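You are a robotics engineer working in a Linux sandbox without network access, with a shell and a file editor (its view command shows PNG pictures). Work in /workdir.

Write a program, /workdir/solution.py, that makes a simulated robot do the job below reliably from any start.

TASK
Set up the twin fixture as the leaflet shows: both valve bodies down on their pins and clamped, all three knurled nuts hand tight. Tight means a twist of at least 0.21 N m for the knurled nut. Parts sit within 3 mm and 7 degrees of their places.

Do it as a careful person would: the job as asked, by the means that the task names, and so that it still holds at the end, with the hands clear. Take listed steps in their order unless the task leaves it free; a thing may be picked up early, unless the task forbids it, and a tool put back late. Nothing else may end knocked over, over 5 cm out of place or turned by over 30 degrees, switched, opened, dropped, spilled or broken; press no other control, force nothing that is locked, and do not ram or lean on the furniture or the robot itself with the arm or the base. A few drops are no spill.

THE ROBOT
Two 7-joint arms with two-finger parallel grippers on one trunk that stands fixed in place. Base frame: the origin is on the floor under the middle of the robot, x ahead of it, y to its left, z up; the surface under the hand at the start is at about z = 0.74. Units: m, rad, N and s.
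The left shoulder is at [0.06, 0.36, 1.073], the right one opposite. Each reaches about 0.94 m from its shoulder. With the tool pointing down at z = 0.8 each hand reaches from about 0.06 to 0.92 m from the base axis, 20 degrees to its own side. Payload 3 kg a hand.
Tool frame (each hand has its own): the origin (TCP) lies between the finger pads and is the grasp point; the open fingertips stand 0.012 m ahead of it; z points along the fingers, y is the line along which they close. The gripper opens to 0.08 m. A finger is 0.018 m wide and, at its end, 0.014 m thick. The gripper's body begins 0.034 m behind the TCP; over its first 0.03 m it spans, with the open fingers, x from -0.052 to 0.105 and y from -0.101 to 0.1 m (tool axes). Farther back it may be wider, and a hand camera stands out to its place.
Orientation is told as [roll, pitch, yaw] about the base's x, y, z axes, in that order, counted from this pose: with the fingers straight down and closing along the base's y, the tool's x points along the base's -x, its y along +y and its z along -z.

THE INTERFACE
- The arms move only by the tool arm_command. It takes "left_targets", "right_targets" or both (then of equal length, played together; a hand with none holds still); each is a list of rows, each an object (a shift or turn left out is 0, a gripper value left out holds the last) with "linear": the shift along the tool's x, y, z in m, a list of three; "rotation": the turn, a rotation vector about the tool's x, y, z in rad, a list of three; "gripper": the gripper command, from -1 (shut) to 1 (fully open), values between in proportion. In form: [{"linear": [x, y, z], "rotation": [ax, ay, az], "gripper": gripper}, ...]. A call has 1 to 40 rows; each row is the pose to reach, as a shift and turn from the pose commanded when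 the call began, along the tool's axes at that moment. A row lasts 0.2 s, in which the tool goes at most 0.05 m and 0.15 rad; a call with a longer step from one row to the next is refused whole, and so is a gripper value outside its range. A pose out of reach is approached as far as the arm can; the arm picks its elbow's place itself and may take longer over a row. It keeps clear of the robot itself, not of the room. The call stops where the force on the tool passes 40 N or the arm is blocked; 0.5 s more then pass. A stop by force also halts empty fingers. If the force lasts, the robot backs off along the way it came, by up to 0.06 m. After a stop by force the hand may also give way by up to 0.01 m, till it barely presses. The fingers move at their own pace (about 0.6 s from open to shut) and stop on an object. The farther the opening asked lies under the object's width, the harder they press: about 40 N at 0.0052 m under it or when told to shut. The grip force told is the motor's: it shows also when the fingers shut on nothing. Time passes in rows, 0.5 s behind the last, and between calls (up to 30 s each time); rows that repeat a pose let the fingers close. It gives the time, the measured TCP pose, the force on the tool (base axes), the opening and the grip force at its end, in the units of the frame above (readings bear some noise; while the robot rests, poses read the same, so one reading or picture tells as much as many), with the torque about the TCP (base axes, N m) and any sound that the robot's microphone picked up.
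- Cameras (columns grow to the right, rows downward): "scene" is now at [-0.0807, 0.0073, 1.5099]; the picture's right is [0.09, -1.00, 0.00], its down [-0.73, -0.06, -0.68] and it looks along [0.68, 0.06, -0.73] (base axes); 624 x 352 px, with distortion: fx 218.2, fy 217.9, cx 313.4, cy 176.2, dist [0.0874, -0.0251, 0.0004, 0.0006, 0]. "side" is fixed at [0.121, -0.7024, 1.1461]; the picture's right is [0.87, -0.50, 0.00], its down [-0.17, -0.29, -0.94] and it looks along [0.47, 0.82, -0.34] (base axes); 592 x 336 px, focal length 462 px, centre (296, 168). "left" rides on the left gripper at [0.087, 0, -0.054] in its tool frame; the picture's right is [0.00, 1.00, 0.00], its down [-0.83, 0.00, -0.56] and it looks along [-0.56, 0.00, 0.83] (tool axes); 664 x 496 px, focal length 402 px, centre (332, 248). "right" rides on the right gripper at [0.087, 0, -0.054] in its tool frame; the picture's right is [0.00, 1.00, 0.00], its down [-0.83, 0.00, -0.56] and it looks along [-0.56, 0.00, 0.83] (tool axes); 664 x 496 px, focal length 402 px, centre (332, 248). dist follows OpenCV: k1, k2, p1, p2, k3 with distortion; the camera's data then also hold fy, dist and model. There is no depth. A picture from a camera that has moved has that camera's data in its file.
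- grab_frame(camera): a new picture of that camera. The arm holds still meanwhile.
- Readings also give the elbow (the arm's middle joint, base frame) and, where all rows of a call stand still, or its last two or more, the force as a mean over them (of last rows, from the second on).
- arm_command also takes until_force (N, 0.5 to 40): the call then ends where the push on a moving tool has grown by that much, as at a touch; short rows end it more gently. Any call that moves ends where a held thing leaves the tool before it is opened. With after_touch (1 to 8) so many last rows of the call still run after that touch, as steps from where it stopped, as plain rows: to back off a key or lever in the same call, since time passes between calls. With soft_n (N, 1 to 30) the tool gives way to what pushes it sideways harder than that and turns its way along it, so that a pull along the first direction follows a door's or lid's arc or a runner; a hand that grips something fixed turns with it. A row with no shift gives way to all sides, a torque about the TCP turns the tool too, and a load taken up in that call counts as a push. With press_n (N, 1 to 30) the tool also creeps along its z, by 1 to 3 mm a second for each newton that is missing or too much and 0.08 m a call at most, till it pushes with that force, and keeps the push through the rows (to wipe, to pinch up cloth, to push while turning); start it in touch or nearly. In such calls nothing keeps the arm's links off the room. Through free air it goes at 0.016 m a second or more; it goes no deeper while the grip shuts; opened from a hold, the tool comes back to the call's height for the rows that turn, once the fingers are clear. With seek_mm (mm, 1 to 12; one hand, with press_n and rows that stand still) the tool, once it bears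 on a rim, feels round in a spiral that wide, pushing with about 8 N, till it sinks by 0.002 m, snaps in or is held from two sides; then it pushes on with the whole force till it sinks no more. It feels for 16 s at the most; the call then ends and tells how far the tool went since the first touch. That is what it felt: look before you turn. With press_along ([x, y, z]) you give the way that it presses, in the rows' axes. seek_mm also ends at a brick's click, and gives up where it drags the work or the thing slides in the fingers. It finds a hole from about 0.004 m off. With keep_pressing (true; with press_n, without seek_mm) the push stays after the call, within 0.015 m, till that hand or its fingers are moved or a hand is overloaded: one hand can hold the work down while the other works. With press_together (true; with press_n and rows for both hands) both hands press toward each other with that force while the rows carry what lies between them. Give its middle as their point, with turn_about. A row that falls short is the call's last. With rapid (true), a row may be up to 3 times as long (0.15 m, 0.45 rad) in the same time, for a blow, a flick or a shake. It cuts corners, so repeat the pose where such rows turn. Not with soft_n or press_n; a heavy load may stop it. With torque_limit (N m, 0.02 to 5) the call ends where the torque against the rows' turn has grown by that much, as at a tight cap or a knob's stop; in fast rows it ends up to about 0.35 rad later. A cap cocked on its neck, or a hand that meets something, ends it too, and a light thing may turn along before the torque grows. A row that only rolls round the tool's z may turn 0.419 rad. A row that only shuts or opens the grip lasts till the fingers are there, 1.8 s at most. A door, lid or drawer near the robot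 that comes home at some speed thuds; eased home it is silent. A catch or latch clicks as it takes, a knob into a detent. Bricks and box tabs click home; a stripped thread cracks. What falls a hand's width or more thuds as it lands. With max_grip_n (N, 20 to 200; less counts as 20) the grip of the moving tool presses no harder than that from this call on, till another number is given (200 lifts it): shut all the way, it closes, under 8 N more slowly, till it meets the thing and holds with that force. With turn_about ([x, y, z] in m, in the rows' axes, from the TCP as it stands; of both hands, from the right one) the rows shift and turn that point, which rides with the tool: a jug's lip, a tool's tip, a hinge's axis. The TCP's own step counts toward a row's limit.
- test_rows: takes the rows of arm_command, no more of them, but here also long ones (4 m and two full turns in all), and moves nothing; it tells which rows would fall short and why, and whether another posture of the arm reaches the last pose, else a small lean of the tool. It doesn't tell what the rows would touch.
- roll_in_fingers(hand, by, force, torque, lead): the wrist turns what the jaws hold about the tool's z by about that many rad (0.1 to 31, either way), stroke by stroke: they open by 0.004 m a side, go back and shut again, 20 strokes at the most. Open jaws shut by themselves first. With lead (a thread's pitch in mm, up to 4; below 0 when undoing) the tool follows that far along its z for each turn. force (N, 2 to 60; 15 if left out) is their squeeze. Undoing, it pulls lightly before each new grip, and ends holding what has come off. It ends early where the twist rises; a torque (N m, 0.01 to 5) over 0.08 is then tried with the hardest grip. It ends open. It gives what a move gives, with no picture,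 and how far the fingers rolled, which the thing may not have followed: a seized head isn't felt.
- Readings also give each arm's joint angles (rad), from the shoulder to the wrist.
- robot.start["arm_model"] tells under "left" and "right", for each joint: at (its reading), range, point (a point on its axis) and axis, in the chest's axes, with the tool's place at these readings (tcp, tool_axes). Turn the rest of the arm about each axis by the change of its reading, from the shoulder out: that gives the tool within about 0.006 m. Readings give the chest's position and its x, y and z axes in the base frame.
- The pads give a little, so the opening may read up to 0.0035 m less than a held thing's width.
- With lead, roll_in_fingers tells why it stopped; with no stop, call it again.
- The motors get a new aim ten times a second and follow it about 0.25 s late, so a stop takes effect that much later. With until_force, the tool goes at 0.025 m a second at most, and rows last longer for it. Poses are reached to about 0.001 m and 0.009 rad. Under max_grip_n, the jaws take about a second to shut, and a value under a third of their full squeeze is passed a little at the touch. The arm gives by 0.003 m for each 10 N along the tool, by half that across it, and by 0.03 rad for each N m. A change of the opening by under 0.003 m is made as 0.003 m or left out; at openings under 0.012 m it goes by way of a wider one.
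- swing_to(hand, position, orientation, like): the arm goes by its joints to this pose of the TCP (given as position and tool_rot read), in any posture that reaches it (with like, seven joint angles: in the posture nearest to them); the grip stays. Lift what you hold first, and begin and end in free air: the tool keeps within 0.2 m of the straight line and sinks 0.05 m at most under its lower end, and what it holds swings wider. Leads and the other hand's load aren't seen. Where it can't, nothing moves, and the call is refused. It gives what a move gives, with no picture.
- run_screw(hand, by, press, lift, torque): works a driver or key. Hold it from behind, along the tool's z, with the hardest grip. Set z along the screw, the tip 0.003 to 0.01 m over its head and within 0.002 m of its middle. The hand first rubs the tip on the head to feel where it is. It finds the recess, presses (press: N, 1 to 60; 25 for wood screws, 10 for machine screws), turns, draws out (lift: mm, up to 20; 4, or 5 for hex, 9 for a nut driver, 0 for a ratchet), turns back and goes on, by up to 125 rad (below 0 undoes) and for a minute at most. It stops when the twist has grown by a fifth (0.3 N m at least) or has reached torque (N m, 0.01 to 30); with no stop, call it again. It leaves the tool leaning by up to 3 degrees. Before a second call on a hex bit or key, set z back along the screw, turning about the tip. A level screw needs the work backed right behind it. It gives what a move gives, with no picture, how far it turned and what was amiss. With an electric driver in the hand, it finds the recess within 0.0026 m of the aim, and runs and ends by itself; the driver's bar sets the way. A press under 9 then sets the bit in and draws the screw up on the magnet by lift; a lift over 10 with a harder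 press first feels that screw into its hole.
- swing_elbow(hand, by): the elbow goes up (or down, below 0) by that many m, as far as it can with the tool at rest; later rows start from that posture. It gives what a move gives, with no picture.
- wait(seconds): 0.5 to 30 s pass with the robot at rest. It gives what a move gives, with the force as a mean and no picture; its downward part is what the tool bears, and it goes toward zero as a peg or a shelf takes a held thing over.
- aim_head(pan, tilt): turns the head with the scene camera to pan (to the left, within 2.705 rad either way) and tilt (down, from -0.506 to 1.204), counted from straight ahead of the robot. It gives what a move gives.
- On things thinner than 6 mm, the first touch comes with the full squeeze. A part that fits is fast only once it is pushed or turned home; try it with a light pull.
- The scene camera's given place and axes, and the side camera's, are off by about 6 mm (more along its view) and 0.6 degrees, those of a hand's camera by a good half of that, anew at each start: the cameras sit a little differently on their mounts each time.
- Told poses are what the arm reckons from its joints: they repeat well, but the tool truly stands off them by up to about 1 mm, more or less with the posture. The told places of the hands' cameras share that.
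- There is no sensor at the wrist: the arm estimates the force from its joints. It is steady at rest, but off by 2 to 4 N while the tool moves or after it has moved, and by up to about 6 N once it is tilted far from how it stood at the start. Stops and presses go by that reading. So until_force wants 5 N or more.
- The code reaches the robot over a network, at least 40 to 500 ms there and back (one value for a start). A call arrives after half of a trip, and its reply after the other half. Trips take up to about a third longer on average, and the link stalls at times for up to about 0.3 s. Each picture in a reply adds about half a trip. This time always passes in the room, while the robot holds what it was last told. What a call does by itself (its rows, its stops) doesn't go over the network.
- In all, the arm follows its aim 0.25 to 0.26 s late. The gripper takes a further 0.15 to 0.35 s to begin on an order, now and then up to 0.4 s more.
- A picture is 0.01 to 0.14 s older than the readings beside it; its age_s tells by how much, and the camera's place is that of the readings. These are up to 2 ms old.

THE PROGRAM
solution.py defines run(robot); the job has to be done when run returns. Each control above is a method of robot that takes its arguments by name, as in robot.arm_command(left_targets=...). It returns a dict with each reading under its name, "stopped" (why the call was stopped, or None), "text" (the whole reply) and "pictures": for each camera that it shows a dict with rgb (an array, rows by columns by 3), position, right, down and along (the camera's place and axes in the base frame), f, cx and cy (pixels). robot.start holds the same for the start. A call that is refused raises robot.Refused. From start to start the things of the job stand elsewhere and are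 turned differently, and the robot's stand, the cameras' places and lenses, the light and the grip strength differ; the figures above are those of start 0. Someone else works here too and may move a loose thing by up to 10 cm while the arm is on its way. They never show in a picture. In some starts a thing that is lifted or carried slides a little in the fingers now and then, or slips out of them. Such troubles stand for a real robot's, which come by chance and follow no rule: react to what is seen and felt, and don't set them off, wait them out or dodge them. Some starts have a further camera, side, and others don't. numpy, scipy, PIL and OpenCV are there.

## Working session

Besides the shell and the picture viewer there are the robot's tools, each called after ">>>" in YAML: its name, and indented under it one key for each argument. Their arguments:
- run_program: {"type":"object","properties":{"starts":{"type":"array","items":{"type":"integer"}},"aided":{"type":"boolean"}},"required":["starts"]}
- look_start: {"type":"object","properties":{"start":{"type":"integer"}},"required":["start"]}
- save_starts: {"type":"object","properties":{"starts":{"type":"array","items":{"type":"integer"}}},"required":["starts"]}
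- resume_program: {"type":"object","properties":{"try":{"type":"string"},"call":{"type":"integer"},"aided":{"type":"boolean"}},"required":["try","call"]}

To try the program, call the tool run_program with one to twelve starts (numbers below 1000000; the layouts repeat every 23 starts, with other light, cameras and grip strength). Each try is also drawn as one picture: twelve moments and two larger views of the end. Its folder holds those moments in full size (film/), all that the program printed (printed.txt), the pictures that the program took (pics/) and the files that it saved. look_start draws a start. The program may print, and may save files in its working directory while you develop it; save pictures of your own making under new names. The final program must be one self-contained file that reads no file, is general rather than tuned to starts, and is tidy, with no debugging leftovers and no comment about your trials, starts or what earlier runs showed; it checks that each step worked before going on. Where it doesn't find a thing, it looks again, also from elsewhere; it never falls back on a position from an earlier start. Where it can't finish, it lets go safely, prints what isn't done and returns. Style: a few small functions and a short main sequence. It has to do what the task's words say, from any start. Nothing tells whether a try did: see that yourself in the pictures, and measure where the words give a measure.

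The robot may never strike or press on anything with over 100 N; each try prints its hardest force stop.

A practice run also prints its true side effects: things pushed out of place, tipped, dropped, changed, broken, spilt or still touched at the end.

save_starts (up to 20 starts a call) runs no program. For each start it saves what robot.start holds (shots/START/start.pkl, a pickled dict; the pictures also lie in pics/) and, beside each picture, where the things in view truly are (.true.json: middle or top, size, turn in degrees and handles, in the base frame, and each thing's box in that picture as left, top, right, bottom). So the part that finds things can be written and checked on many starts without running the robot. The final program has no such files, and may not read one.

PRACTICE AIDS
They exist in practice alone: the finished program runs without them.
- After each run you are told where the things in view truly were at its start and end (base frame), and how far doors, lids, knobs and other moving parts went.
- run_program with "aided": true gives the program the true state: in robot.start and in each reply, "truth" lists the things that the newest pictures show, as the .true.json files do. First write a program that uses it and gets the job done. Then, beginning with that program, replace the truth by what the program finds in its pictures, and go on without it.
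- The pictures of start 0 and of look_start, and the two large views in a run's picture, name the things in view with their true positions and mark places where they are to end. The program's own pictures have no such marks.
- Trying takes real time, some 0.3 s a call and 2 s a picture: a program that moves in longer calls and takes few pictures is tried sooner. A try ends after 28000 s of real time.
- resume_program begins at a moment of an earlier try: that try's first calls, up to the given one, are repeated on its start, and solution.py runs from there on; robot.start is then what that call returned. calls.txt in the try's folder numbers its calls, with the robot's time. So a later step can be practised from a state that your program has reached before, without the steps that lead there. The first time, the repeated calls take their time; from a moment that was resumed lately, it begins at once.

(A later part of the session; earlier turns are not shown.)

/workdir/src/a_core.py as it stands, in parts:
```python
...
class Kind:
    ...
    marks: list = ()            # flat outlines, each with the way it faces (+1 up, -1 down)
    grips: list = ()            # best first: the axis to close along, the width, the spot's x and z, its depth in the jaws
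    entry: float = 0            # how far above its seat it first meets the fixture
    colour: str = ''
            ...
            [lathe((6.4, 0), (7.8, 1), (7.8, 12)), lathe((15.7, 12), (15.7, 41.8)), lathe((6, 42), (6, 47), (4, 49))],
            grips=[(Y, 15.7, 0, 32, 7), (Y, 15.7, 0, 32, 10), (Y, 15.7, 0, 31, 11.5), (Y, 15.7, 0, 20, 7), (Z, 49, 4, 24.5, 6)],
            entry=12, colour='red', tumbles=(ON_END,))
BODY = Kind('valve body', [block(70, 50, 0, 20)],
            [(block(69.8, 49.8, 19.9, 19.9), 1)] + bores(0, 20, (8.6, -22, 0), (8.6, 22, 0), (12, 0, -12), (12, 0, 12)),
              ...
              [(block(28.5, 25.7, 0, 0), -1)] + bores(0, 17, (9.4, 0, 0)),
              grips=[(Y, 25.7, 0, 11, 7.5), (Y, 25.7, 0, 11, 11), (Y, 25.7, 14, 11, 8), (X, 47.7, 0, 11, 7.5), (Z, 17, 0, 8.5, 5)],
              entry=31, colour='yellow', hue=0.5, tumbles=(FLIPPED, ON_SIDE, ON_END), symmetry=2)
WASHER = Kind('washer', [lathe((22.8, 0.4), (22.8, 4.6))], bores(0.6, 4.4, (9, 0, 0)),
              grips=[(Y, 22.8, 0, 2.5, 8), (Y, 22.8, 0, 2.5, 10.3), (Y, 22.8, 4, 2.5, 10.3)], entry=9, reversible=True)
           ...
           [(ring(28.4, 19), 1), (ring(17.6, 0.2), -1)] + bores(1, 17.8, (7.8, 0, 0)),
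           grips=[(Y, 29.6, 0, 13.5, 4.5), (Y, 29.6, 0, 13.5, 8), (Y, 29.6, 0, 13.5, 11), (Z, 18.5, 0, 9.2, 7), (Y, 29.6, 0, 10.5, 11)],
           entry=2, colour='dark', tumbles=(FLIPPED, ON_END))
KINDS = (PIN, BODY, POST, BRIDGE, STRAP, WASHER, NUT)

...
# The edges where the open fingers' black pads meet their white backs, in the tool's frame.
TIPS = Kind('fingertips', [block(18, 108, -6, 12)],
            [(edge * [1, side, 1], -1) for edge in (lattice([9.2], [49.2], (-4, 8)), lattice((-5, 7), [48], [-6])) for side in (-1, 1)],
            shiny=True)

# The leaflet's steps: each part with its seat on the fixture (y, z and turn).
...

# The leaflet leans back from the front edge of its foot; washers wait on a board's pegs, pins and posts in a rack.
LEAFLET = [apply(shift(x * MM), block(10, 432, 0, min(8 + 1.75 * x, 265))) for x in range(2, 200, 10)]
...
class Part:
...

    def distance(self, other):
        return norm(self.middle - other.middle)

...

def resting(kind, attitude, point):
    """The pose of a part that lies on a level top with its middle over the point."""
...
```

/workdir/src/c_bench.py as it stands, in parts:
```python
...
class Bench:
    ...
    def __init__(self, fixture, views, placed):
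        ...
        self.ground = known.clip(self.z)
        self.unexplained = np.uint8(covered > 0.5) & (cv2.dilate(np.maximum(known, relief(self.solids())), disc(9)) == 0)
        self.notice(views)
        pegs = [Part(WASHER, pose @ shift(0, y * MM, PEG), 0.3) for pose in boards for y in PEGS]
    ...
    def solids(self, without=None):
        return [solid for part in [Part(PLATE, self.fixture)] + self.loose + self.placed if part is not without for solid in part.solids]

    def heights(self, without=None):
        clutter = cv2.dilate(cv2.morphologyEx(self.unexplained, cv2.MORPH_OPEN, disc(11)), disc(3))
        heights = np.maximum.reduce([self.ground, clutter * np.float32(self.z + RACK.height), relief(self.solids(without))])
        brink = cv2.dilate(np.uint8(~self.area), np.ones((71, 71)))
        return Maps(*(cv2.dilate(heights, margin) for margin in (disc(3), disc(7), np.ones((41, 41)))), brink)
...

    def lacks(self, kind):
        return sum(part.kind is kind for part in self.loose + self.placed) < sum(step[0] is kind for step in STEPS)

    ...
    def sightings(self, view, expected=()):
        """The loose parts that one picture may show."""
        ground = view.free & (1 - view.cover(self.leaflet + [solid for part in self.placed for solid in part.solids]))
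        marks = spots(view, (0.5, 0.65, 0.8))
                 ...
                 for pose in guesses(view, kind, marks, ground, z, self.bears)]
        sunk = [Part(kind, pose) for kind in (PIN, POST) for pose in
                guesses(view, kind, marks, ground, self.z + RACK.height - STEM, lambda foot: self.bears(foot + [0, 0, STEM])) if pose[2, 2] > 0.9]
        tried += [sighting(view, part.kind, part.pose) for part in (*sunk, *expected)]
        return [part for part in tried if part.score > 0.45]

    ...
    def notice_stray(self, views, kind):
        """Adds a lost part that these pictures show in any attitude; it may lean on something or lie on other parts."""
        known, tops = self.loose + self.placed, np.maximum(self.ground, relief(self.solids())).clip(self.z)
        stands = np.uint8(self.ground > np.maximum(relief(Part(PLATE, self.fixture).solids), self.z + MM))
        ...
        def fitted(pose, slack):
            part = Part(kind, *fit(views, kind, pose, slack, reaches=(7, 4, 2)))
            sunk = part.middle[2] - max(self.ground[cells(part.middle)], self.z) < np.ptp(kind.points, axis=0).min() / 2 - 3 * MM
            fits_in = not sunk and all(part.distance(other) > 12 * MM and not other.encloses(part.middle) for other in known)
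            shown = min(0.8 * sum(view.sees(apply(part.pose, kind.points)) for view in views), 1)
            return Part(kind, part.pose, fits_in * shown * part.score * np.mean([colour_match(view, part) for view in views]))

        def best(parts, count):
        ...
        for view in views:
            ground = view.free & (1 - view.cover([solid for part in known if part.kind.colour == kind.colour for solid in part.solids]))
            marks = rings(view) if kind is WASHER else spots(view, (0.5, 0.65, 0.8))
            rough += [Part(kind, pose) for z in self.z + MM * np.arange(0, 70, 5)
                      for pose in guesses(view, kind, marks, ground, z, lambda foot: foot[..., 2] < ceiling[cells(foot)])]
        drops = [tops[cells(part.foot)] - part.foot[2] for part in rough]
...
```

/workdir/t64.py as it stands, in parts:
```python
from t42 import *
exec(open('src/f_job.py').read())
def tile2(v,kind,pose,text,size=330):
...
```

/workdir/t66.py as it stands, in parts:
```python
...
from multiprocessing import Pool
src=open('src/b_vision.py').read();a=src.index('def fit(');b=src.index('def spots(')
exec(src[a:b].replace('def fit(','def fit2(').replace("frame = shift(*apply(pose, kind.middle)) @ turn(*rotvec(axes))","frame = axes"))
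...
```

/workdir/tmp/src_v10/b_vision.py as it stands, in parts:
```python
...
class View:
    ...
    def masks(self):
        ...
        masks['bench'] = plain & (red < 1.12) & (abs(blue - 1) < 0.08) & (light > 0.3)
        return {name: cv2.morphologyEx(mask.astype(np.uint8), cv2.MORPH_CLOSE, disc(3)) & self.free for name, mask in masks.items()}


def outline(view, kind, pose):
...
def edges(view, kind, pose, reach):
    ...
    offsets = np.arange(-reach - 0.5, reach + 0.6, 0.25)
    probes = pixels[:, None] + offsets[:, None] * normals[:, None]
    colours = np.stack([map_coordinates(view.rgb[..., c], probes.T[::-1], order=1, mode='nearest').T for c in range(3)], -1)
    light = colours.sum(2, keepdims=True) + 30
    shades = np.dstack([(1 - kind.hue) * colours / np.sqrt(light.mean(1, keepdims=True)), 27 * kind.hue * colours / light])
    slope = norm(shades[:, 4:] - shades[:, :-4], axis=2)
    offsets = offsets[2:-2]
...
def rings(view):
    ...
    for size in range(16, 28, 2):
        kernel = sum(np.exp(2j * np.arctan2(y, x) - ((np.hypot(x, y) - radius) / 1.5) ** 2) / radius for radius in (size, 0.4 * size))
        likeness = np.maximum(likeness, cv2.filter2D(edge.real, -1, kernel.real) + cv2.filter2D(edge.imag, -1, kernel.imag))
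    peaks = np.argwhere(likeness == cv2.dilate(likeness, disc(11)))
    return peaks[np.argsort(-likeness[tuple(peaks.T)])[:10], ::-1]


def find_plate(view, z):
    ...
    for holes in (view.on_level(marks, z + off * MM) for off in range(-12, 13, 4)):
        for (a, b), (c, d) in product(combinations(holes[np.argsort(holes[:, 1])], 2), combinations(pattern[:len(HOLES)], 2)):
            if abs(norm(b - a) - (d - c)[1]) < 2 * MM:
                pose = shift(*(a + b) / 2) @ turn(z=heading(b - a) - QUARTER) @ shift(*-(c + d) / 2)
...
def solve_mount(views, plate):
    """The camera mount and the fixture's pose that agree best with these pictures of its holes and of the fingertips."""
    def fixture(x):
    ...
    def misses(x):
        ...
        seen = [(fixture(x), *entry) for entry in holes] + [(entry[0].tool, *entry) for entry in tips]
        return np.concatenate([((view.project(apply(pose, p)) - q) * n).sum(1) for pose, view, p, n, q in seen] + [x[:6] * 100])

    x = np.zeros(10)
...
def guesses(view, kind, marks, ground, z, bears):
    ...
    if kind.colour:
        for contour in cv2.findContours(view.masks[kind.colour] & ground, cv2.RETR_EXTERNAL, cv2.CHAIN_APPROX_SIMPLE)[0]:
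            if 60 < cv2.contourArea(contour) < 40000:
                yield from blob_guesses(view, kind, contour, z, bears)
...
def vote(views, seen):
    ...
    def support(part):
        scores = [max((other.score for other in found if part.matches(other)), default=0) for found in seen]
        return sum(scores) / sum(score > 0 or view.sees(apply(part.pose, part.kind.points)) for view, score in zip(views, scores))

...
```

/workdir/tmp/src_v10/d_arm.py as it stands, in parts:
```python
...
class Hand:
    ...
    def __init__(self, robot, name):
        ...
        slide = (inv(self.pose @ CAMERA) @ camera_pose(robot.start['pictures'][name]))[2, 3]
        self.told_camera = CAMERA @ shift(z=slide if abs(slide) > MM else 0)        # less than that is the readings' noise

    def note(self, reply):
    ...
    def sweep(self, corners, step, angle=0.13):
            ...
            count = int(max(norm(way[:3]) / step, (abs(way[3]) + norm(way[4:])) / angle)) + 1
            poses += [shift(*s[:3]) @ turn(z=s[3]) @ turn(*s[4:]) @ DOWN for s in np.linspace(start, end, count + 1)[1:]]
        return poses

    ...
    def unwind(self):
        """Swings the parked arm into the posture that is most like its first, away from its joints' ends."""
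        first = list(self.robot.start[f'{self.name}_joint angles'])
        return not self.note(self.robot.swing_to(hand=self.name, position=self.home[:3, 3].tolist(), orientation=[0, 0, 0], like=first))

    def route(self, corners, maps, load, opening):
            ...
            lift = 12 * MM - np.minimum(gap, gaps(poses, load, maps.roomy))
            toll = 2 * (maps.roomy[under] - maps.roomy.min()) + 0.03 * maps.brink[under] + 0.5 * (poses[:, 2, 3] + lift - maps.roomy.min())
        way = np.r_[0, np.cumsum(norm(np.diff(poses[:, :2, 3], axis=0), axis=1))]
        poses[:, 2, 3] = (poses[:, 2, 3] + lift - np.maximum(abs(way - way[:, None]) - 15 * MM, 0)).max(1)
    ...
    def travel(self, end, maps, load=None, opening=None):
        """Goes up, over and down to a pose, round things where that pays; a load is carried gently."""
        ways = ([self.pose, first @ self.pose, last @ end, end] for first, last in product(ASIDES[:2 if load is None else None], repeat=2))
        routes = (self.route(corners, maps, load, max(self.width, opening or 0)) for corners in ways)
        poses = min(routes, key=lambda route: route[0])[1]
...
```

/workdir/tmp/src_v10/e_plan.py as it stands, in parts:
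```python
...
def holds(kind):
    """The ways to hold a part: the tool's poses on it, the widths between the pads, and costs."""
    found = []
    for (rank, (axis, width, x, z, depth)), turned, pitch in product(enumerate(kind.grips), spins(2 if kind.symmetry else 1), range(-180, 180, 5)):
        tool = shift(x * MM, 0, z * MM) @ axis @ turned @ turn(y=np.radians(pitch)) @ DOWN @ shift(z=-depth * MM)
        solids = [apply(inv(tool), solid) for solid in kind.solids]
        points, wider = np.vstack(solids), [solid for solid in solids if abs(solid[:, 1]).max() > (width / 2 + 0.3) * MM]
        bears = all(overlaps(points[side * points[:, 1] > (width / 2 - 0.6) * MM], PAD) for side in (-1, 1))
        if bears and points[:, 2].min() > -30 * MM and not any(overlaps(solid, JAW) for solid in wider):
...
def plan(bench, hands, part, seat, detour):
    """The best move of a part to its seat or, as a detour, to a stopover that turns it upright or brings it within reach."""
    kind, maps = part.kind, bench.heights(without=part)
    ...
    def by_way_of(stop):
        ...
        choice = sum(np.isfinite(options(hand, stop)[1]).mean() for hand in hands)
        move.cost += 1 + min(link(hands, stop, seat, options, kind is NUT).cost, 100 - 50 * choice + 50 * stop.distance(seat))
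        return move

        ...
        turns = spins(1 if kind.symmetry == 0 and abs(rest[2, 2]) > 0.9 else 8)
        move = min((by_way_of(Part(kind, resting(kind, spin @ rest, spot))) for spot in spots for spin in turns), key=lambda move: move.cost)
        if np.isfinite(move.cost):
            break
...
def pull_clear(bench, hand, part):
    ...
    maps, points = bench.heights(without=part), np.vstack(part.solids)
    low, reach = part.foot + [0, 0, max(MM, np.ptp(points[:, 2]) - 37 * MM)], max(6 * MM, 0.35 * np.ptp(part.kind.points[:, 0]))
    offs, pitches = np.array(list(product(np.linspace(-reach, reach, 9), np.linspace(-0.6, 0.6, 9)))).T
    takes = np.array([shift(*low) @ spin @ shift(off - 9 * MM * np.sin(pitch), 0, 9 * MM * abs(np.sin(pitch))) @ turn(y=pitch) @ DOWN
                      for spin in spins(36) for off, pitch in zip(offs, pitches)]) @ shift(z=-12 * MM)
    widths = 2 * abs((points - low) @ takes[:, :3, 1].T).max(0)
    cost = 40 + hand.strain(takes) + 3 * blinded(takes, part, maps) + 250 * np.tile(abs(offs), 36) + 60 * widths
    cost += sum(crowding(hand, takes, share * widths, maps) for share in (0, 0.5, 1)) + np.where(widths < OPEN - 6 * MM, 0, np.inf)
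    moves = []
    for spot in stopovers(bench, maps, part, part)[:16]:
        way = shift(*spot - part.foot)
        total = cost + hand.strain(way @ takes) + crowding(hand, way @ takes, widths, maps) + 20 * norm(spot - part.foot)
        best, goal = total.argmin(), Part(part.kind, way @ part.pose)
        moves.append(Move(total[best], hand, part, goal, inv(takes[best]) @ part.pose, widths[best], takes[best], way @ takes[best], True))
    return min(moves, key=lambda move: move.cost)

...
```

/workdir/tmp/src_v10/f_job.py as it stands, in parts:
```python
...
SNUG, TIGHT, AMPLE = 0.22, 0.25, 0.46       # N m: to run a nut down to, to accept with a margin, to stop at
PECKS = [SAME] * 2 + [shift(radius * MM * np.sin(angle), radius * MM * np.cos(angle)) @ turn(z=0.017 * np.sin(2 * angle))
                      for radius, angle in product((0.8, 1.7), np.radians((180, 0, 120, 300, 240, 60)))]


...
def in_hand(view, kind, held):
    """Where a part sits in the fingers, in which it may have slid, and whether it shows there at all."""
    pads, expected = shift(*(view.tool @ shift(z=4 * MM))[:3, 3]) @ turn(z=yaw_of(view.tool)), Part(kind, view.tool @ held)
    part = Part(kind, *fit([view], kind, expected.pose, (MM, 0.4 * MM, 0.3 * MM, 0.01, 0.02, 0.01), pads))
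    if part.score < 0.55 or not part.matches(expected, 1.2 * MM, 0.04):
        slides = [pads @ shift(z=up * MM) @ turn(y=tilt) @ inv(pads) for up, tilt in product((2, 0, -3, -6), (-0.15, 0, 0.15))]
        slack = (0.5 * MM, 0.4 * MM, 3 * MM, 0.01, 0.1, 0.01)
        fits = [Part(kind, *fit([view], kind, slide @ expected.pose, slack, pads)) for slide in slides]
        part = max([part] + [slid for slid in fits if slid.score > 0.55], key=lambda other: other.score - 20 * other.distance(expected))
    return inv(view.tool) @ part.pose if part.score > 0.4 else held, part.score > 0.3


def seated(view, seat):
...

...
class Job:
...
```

```bash
cd /workdir && cp -r src tmp/src_v11 && cat > tmp/tidy.py <<'E'
def edit(path, pairs):
    s = open(path).read()
    for old, new in pairs:
        assert s.count(old) == 1, (path, s.count(old), old)
        s = s.replace(old, new)
    open(path, 'w').write(s)

edit('src/a_core.py', [
("    grips: list = ()            # best first: the axis to close along, the width, the spot's x and z, its depth in the jaws\n",
 "    grips: list = ()            # best first: the axis to close along, the width, the spot's x, z and depth in the jaws\n"),
("            grips=[(Y, 15.7, 0, 32, 7), (Y, 15.7, 0, 32, 10), (Y, 15.7, 0, 31, 11.5), (Y, 15.7, 0, 20, 7), (Z, 49, 4, 24.5, 6)],\n",
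 "            grips=[(Y, 15.7, 0, 32, 7), (Y, 15.7, 0, 32, 10), (Y, 15.7, 0, 31, 11.5), (Y, 15.7, 0, 20, 7),\n                   (Z, 49, 4, 24.5, 6)],\n"),
("(Y, 25.7, 14, 11, 8), (X, 47.7, 0, 11, 7.5), (Z, 17, 0, 8.5, 5)],\n",
 "(Y, 25.7, 14, 11, 8), (X, 47.7, 0, 11, 7.5),\n                     (Z, 17, 0, 8.5, 5)],\n"),
("(Z, 18.5, 0, 9.2, 7), (Y, 29.6, 0, 10.5, 11)],\n", "(Z, 18.5, 0, 9.2, 7),\n                  (Y, 29.6, 0, 10.5, 11)],\n"),
("""TIPS = Kind('fingertips', [block(18, 108, -6, 12)],
            [(edge * [1, side, 1], -1) for edge in (lattice([9.2], [49.2], (-4, 8)), lattice((-5, 7), [48], [-6])) for side in (-1, 1)],
            shiny=True)
""", """PAD_EDGES = lattice([9.2], [49.2], (-4, 8)), lattice((-5, 7), [48], [-6])
TIPS = Kind('fingertips', [block(18, 108, -6, 12)],
            [(edge * [1, side, 1], -1) for edge in PAD_EDGES for side in (-1, 1)], shiny=True)
"""),
("# The leaflet leans back from the front edge of its foot; washers wait on a board's pegs, pins and posts in a rack.",
 "# The leaflet leans back from the front edge of its foot; a board has pegs for washers, a rack holes for pins."),
("""    def distance(self, other):
""", """    def in_sight(self, view):
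        return view.sees(apply(self.pose, self.kind.points))

    def distance(self, other):
"""),
("""def resting(kind, attitude, point):""", """def solids_of(parts):
    return [solid for part in parts for solid in part.solids]


def resting(kind, attitude, point):"""),
])

edit('src/b_vision.py', [
("""        return {name: cv2.morphologyEx(mask.astype(np.uint8), cv2.MORPH_CLOSE, disc(3)) & self.free for name, mask in masks.items()}
""", """        return {name: cv2.morphologyEx(mask.astype(np.uint8), cv2.MORPH_CLOSE, disc(3)) & self.free
                for name, mask in masks.items()}
"""),
("""    probes = pixels[:, None] + offsets[:, None] * normals[:, None]
    colours = np.stack([map_coordinates(view.rgb[..., c], probes.T[::-1], order=1, mode='nearest').T for c in range(3)], -1)
    light = colours.sum(2, keepdims=True) + 30
    shades = np.dstack([(1 - kind.hue) * colours / np.sqrt(light.mean(1, keepdims=True)), 27 * kind.hue * colours / light])
""", """    probes = (pixels[:, None] + offsets[:, None] * normals[:, None]).T[::-1]
    colours = np.stack([map_coordinates(view.rgb[..., c], probes, order=1, mode='nearest').T for c in range(3)], -1)
    light = colours.sum(2, keepdims=True) + 30
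    brightness, hue = colours / np.sqrt(light.mean(1, keepdims=True)), 27 * colours / light
    shades = np.dstack([(1 - kind.hue) * brightness, kind.hue * hue])
"""),
("""        kernel = sum(np.exp(2j * np.arctan2(y, x) - ((np.hypot(x, y) - radius) / 1.5) ** 2) / radius for radius in (size, 0.4 * size))
        likeness = np.maximum(likeness, cv2.filter2D(edge.real, -1, kernel.real) + cv2.filter2D(edge.imag, -1, kernel.imag))
""", """        kernel = sum(np.exp(2j * np.arctan2(y, x) - ((np.hypot(x, y) - radius) / 1.5) ** 2) / radius
                     for radius in (size, 0.4 * size))
        response = cv2.filter2D(edge.real, -1, kernel.real) + cv2.filter2D(edge.imag, -1, kernel.imag)
        likeness = np.maximum(likeness, response)
"""),
("""        for (a, b), (c, d) in product(combinations(holes[np.argsort(holes[:, 1])], 2), combinations(pattern[:len(HOLES)], 2)):
""", """        pairs = combinations(holes[np.argsort(holes[:, 1])], 2)
        for (a, b), (c, d) in product(pairs, combinations(pattern[:len(HOLES)], 2)):
"""),
('''"""The camera mount and the fixture's pose that agree best with these pictures of its holes and of the fingertips."""''',
 '''"""The camera mount and the fixture's pose that agree best with its holes and the fingertips in these pictures."""'''),
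("""        return np.concatenate([((view.project(apply(pose, p)) - q) * n).sum(1) for pose, view, p, n, q in seen] + [x[:6] * 100])
""", """        offs = [((view.project(apply(pose, p)) - q) * n).sum(1) for pose, view, p, n, q in seen]
        return np.concatenate(offs + [x[:6] * 100])
"""),
("""        for contour in cv2.findContours(view.masks[kind.colour] & ground, cv2.RETR_EXTERNAL, cv2.CHAIN_APPROX_SIMPLE)[0]:
""", """        blobs = view.masks[kind.colour] & ground
        for contour in cv2.findContours(blobs, cv2.RETR_EXTERNAL, cv2.CHAIN_APPROX_SIMPLE)[0]:
"""),
("""sum(score > 0 or view.sees(apply(part.pose, part.kind.points)) for view, score in zip(views, scores))""",
 """sum(score > 0 or part.in_sight(view) for view, score in zip(views, scores))"""),
])

edit('src/c_bench.py', [
("""        self.unexplained = np.uint8(covered > 0.5) & (cv2.dilate(np.maximum(known, relief(self.solids())), disc(9)) == 0)
""", """        explained = cv2.dilate(np.maximum(known, relief(self.solids())), disc(9)) > 0
        self.unexplained = np.uint8((covered > 0.5) & ~explained)
"""),
("""        return [solid for part in [Part(PLATE, self.fixture)] + self.loose + self.placed if part is not without for solid in part.solids]
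""", """        return solids_of(part for part in [Part(PLATE, self.fixture)] + self.loose + self.placed if part is not without)
"""),
("""        heights = np.maximum.reduce([self.ground, clutter * np.float32(self.z + RACK.height), relief(self.solids(without))])
""", """        clutter = clutter * np.float32(self.z + RACK.height)
        heights = np.maximum.reduce([self.ground, clutter, relief(self.solids(without))])
"""),
("""view.cover(self.leaflet + [solid for part in self.placed for solid in part.solids]))""", """view.cover(self.leaflet + solids_of(self.placed)))"""),
("""        sunk = [Part(kind, pose) for kind in (PIN, POST) for pose in
                guesses(view, kind, marks, ground, self.z + RACK.height - STEM, lambda foot: self.bears(foot + [0, 0, STEM])) if pose[2, 2] > 0.9]
        tried += [sighting(view, part.kind, part.pose) for part in (*sunk, *expected)]
""", """        for kind in (PIN, POST):
            sunk = guesses(view, kind, marks, ground, self.z + RACK.height - STEM, self.takes_stem)
            tried += [sighting(view, kind, pose) for pose in sunk if pose[2, 2] > 0.9]
        tried += [sighting(view, part.kind, part.pose) for part in expected]
"""),
("""    def lacks(self, kind):
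""", """    def takes_stem(self, points):
        \"\"\"Whether a pin or post that stands in a hole can have its foot at these points.\"\"\"
        return self.bears(points + [0, 0, STEM])

    def lacks(self, kind):
"""),
("""            sunk = part.middle[2] - max(self.ground[cells(part.middle)], self.z) < np.ptp(kind.points, axis=0).min() / 2 - 3 * MM
            fits_in = not sunk and all(part.distance(other) > 12 * MM and not other.encloses(part.middle) for other in known)
            shown = min(0.8 * sum(view.sees(apply(part.pose, kind.points)) for view in views), 1)
            return Part(kind, part.pose, fits_in * shown * part.score * np.mean([colour_match(view, part) for view in views]))
""", """            sunk = part.middle[2] - self.ground[cells(part.middle)] < np.ptp(kind.points, axis=0).min() / 2 - 3 * MM
            clashes = any(part.distance(other) <= 12 * MM or other.encloses(part.middle) for other in known)
            shown = min(0.8 * sum(part.in_sight(view) for view in views), 1)
            coloured = np.mean([colour_match(view, part) for view in views])
            return Part(kind, part.pose, 0.0 if sunk or clashes else shown * part.score * coloured)

        def can_lie(foot):
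            return foot[..., 2] < ceiling[cells(foot)]
"""),
("""np.maximum(self.ground, relief(self.solids())).clip(self.z)""", """np.maximum(self.ground, relief(self.solids()))"""),
("""view.cover([solid for part in known if part.kind.colour == kind.colour for solid in part.solids]))""",
 """view.cover(solids_of(part for part in known if part.kind.colour == kind.colour)))"""),
("""ground, z, lambda foot: foot[..., 2] < ceiling[cells(foot)])]""", """ground, z, can_lie)]"""),
])

edit('src/d_arm.py', [
("""        self.told_camera = CAMERA @ shift(z=slide if abs(slide) > MM else 0)        # less than that is the readings' noise
""", """        self.told_camera = CAMERA @ shift(z=slide if abs(slide) > MM else 0)        # less is the readings' noise
"""),
("""            poses += [shift(*s[:3]) @ turn(z=s[3]) @ turn(*s[4:]) @ DOWN for s in np.linspace(start, end, count + 1)[1:]]
""", """            states = np.linspace(start, end, count + 1)[1:]
            poses += [shift(*s[:3]) @ turn(z=s[3]) @ turn(*s[4:]) @ DOWN for s in states]
"""),
("""        first = list(self.robot.start[f'{self.name}_joint angles'])
        return not self.note(self.robot.swing_to(hand=self.name, position=self.home[:3, 3].tolist(), orientation=[0, 0, 0], like=first))
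""", """        first, home = list(self.robot.start[f'{self.name}_joint angles']), self.home[:3, 3].tolist()
        return not self.note(self.robot.swing_to(hand=self.name, position=home, orientation=[0, 0, 0], like=first))
"""),
("""            toll = 2 * (maps.roomy[under] - maps.roomy.min()) + 0.03 * maps.brink[under] + 0.5 * (poses[:, 2, 3] + lift - maps.roomy.min())
""", """            floor = maps.roomy.min()
            toll = 2 * (maps.roomy[under] - floor) + 0.03 * maps.brink[under] + 0.5 * (poses[:, 2, 3] + lift - floor)
"""),
("""        ways = ([self.pose, first @ self.pose, last @ end, end] for first, last in product(ASIDES[:2 if load is None else None], repeat=2))
""", """        asides = ASIDES[:2] if load is None else ASIDES
        ways = ([self.pose, first @ self.pose, last @ end, end] for first, last in product(asides, asides))
"""),
])

edit('src/e_plan.py', [
("""    found = []
    for (rank, (axis, width, x, z, depth)), turned, pitch in product(enumerate(kind.grips), spins(2 if kind.symmetry else 1), range(-180, 180, 5)):
""", """    found, turns = [], spins(2 if kind.symmetry else 1)
    for (rank, (axis, width, x, z, depth)), turned, pitch in product(enumerate(kind.grips), turns, range(-180, 180, 5)):
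"""),
("""        points, wider = np.vstack(solids), [solid for solid in solids if abs(solid[:, 1]).max() > (width / 2 + 0.3) * MM]
""", """        points = np.vstack(solids)
        wider = [solid for solid in solids if abs(solid[:, 1]).max() > (width / 2 + 0.3) * MM]
"""),
('''"""The best move of a part to its seat or, as a detour, to a stopover that turns it upright or brings it within reach."""''',
 '''"""The best move of a part to its seat or, as a detour, to a stopover that rights it or brings it within reach."""'''),
("""        move.cost += 1 + min(link(hands, stop, seat, options, kind is NUT).cost, 100 - 50 * choice + 50 * stop.distance(seat))
""", """        onward = link(hands, stop, seat, options, kind is NUT)
        move.cost += 1 + min(onward.cost, 100 - 50 * choice + 50 * stop.distance(seat))
"""),
("""        move = min((by_way_of(Part(kind, resting(kind, spin @ rest, spot))) for spot in spots for spin in turns), key=lambda move: move.cost)
""", """        stops = [Part(kind, resting(kind, spin @ rest, spot)) for spot in spots for spin in turns]
        move = min(map(by_way_of, stops), key=lambda move: move.cost)
"""),
("""    low, reach = part.foot + [0, 0, max(MM, np.ptp(points[:, 2]) - 37 * MM)], max(6 * MM, 0.35 * np.ptp(part.kind.points[:, 0]))
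""", """    low = part.foot + [0, 0, max(MM, np.ptp(points[:, 2]) - 37 * MM)]
    reach = max(6 * MM, 0.35 * np.ptp(part.kind.points[:, 0]))
"""),
("""    takes = np.array([shift(*low) @ spin @ shift(off - 9 * MM * np.sin(pitch), 0, 9 * MM * abs(np.sin(pitch))) @ turn(y=pitch) @ DOWN
                      for spin in spins(36) for off, pitch in zip(offs, pitches)]) @ shift(z=-12 * MM)
""", """    tips = [shift(off - 9 * MM * np.sin(pitch), 0, 9 * MM * abs(np.sin(pitch))) @ turn(y=pitch) @ DOWN
            for off, pitch in zip(offs, pitches)]
    takes = np.array([shift(*low) @ spin @ tip for spin, tip in product(spins(36), tips)]) @ shift(z=-12 * MM)
"""),
("""    cost += sum(crowding(hand, takes, share * widths, maps) for share in (0, 0.5, 1)) + np.where(widths < OPEN - 6 * MM, 0, np.inf)
""", """    cost += sum(crowding(hand, takes, share * widths, maps) for share in (0, 0.5, 1))
    cost[widths >= OPEN - 6 * MM] = np.inf
"""),
("""        total = cost + hand.strain(way @ takes) + crowding(hand, way @ takes, widths, maps) + 20 * norm(spot - part.foot)
        best, goal = total.argmin(), Part(part.kind, way @ part.pose)
        moves.append(Move(total[best], hand, part, goal, inv(takes[best]) @ part.pose, widths[best], takes[best], way @ takes[best], True))
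""", """        goal, gives = Part(part.kind, way @ part.pose), way @ takes
        total = cost + hand.strain(gives) + crowding(hand, gives, widths, maps) + 20 * norm(spot - part.foot)
        best = total.argmin()
        held = inv(takes[best]) @ part.pose
        moves.append(Move(total[best], hand, part, goal, held, widths[best], takes[best], gives[best], rough=True))
"""),
])

edit('src/f_job.py', [
("""PECKS = [SAME] * 2 + [shift(radius * MM * np.sin(angle), radius * MM * np.cos(angle)) @ turn(z=0.017 * np.sin(2 * angle))
                      for radius, angle in product((0.8, 1.7), np.radians((180, 0, 120, 300, 240, 60)))]
""", """PECKS = [SAME] * 2 + [shift(radius * np.sin(angle), radius * np.cos(angle)) @ turn(z=0.017 * np.sin(2 * angle))
                      for radius, angle in product((0.8 * MM, 1.7 * MM), np.radians((180, 0, 120, 300, 240, 60)))]
"""),
("""    pads, expected = shift(*(view.tool @ shift(z=4 * MM))[:3, 3]) @ turn(z=yaw_of(view.tool)), Part(kind, view.tool @ held)
""", """    pads = shift(*(view.tool @ shift(z=4 * MM))[:3, 3]) @ turn(z=yaw_of(view.tool))
    expected = Part(kind, view.tool @ held)
"""),
("""        slides = [pads @ shift(z=up * MM) @ turn(y=tilt) @ inv(pads) for up, tilt in product((2, 0, -3, -6), (-0.15, 0, 0.15))]
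""", """        slides = [pads @ shift(z=up * MM) @ turn(y=tilt) @ inv(pads)
                  for up, tilt in product((2, 0, -3, -6), (-0.15, 0, 0.15))]
"""),
("""        part = max([part] + [slid for slid in fits if slid.score > 0.55], key=lambda other: other.score - 20 * other.distance(expected))
""", """        part = max([part] + [slid for slid in fits if slid.score > 0.55],
                   key=lambda other: other.score - 20 * other.distance(expected))
"""),
("""    part = Part(seat.kind, *fit([view], seat.kind, seat.pose, (2 * MM, 2 * MM, 0.4 * MM, 0.01, 0.01, 0.03), reaches=(6, 3, 2)))
""", """    \"\"\"Whether a picture shows a part in this seat.\"\"\"
    slack = (2 * MM, 2 * MM, 0.4 * MM, 0.01, 0.01, 0.03)
    part = Part(seat.kind, *fit([view], seat.kind, seat.pose, slack, reaches=(6, 3, 2)))
"""),
("""    if apart(take, move.take) > 3 * MM and np.isinf(crowding(hand, raised(take, 2.5 * MM), move.width, bench.heights(without=part))):
        raise Failed('something is in the way')
""", """    if apart(take, move.take) > 3 * MM:
        if np.isinf(crowding(hand, raised(take, 2.5 * MM), move.width, bench.heights(without=part))):
            raise Failed('something is in the way')
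"""),
("""        self.hand, self.bench, self.placed, self.mishaps, self.asides = self.hands[0], None, [], [], cycle((0, 0.03, 0.06))
""", """        self.hand, self.bench = self.hands[0], None     # the hand at work; the map of the bench
        self.placed, self.mishaps = [], []              # the parts that are seated; those that a move failed on
        self.asides = cycle((0, 0.03, 0.06))            # each new look over the bench is from a little elsewhere
"""),
("""            hand.travel(raised(pose, max(20 * MM - min(hand.room(pose, OPEN, maps.roomy, maps)), 0)), maps, opening=OPEN)
""", """            gap = min(hand.room(pose, OPEN, maps.roomy, maps))
            hand.travel(raised(pose, max(20 * MM - gap, 0)), maps, opening=OPEN)
"""),
("""        return {hand: self.visit(hand, [tool_pose((x - aside, (y - aside) * hand.side, 1.1), 0, pitch) for x, y, pitch in TOUR])
                for hand in self.hands}
""", """        def poses(side):
            return [tool_pose((x - aside, (y - aside) * side, 1.1), 0, pitch) for x, y, pitch in TOUR]

        return {hand: self.visit(hand, poses(hand.side)) for hand in self.hands}
"""),
("""        plate, holes = max((find_plate(view, PLATE_TOP) for view in sum(views.values(), [])), key=lambda entry: entry[1])
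""", """        plates = [find_plate(view, PLATE_TOP) for view in sum(views.values(), [])]
        plate, holes = max(plates, key=lambda entry: entry[1])
"""),
("""                views = self.visit(hand, [hand.lookout(np.r_[point[:2], PLATE_TOP], 0.26, 0.35, yaw) for yaw in (0.5, -0.5, -1.5)])
""", """                aim = np.r_[point[:2], PLATE_TOP]
                views = self.visit(hand, [hand.lookout(aim, 0.26, 0.35, yaw) for yaw in (0.5, -0.5, -1.5)])
"""),
("""            hand, way = move.hand, [raised(move.take, HOVER), move.take, raised(move.take, HOVER), raised(move.give, HOVER), move.give]
""", """            hand, over = move.hand, raised(move.take, HOVER)
            way = [over, move.take, over, raised(move.give, HOVER), move.give]
"""),
("""        return seated(move.hand.look(), seat) or self.search(seat, seat.kind, [seat.middle]) or self.bench.lacks(seat.kind)
""", """        if seated(move.hand.look(), seat) or self.search(seat, seat.kind, [seat.middle]):
            return True
        return self.bench.lacks(seat.kind)      # it was felt to go home and lies nowhere else
"""),
("""        return f'Not done: {loose} of the nuts did not come tight.' if loose else 'Done: all parts are seated and the nuts are tight.'
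""", """        if loose:
            return f'Not done: {loose} of the nuts did not come tight.'
        return 'Done: all parts are seated and the nuts are tight.'
"""),
])
E
python3 tmp/tidy.py && awk 'length>120{print FILENAME":"FNR": "$0}' src/*.py; ./build.sh dev/full.py; cat off.py | head -20; python3 -m pyflakes solution.py 2>&1 | head
```

```text
1504 solution.py
import pickle,glob,time,json,sys,os
for f in sorted(glob.glob('/workdir/src/[a-e]_*.py')): exec(compile(open(f).read(),f,'exec'))
np.set_printoptions(suppress=True,linewidth=170,precision=2)
def truth(s):
    T={}
    for c in ('scene','left','right','side'):
        for t in json.load(open(f'/workdir/shots/{s%23}/pics/000_{c}.true.json'))['things']:T[tuple(t['centre'])]=t
    return list(T.values())
def load(s):
    cache=f'/workdir/tmp/cal2_{s}.pkl'
    L=pickle.load(open(sorted(glob.glob(f'/workdir/runs/*_start{s}/log.pkl'))[0],'rb'))
    V=[View(p,camera_pose(p)@inv(CAMERA),0.08,Calibration(SAME,SAME)) for n,t,o,p in L]
    for v,(n,t,o,p) in zip(V,L):v.arm=n;v.tag=t;v.raw=p['rgb']
    if not os.path.exists(cache):
        plate=max((find_plate(v,0.76) for v in V[:8]),key=lambda e:e[1])[0]
        pickle.dump({n:solve_mount([v for v in V if v.arm==n],plate) for n in('left','right')},open(cache,'wb'))
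    cal=pickle.load(open(cache,'rb'))
    for n in('left','right'):
        c=Calibration(cal[n][0],cal['left'][1]@inv(cal[n][1]));W=[v for v in V if v.arm==n]
        for v in W:v.correct(c)
python3.13: No module named pyflakes
```

```bash
cd /workdir && cat > t71.py <<'E'
# old vs new sources: same results?
import sys,types,glob,pickle,zlib,base64,numpy as np,time
from t26 import pics
import t16
def mod(d):
    m=types.ModuleType('m'+d[-3:]);sys.modules[m.__name__]=m
    exec(''.join(open(f).read() for f in sorted(glob.glob(d+'/[a-f]_*.py'))),m.__dict__);return m
def results(m,d):
    f=sorted(glob.glob(d+'/state_*.b64'))[0];B0=t16.state(f);n=int(f[-8:-4]);P=pics(d)
    ks=[k for k in sorted(P) if k<=n][-16:]
    V=[]
    for k in ks:
        v=t16.view_of(P[k],t16.Calibration(*B0.cal['right' in P[k]])) if hasattr(t16,'view_of') else None
        v.__class__=m.View;V.append(v)
    B=m.Bench(B0.fixture,V,[]);out=[p.pose for p in B.loose]+[B.heights().tight]
    H=[m.Hand(t16.R,'left'),m.Hand(t16.R,'right')]
    seat=m.Part(m.PIN,B.fixture@m.shift(0,-.072,-.012))
    for p in B.of(m.PIN)[:4]:
        for mv in (m.plan(B,H,p,seat,False),m.plan(B,H,p,seat,True),m.pull_clear(B,H[0],p)):out+=[np.nan_to_num(mv.cost,posinf=99),mv.take,mv.give,mv.width]
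    for k in (m.POST,m.WASHER):
        B.forget(*B.of(k));B.notice_stray(V[-3:],k);out+=[p.pose for p in B.of(k)]
    out+=list(m.solve_mount([v for v,k in zip(V,ks) if 'left' in P[k]],B.fixture))
    out+=[H[0].route([H[0].pose,mv.take],B.heights(),m.PIN.cloud,.03)[1],np.array(m.PECKS)]
    return out
if __name__=='__main__':
    import t33;t16.view_of=t33.view_of
    for d in ('runs/023_start128','runs/023_start126'):
        a,b=results(mod('tmp/src_v11'),d),results(mod('src'),d)
        print(len(a),len(b),max(np.abs(np.asarray(x)-np.asarray(y)).max() for x,y in zip(a,b)))
E
time python3 t71.py 2>&1 | tail
```

```text
71 71 1.039761518117216e-08
71 71 2.4063918567865383e-08
real	3m52.292s
user	3m53.887s
sys	0m5.945s
```

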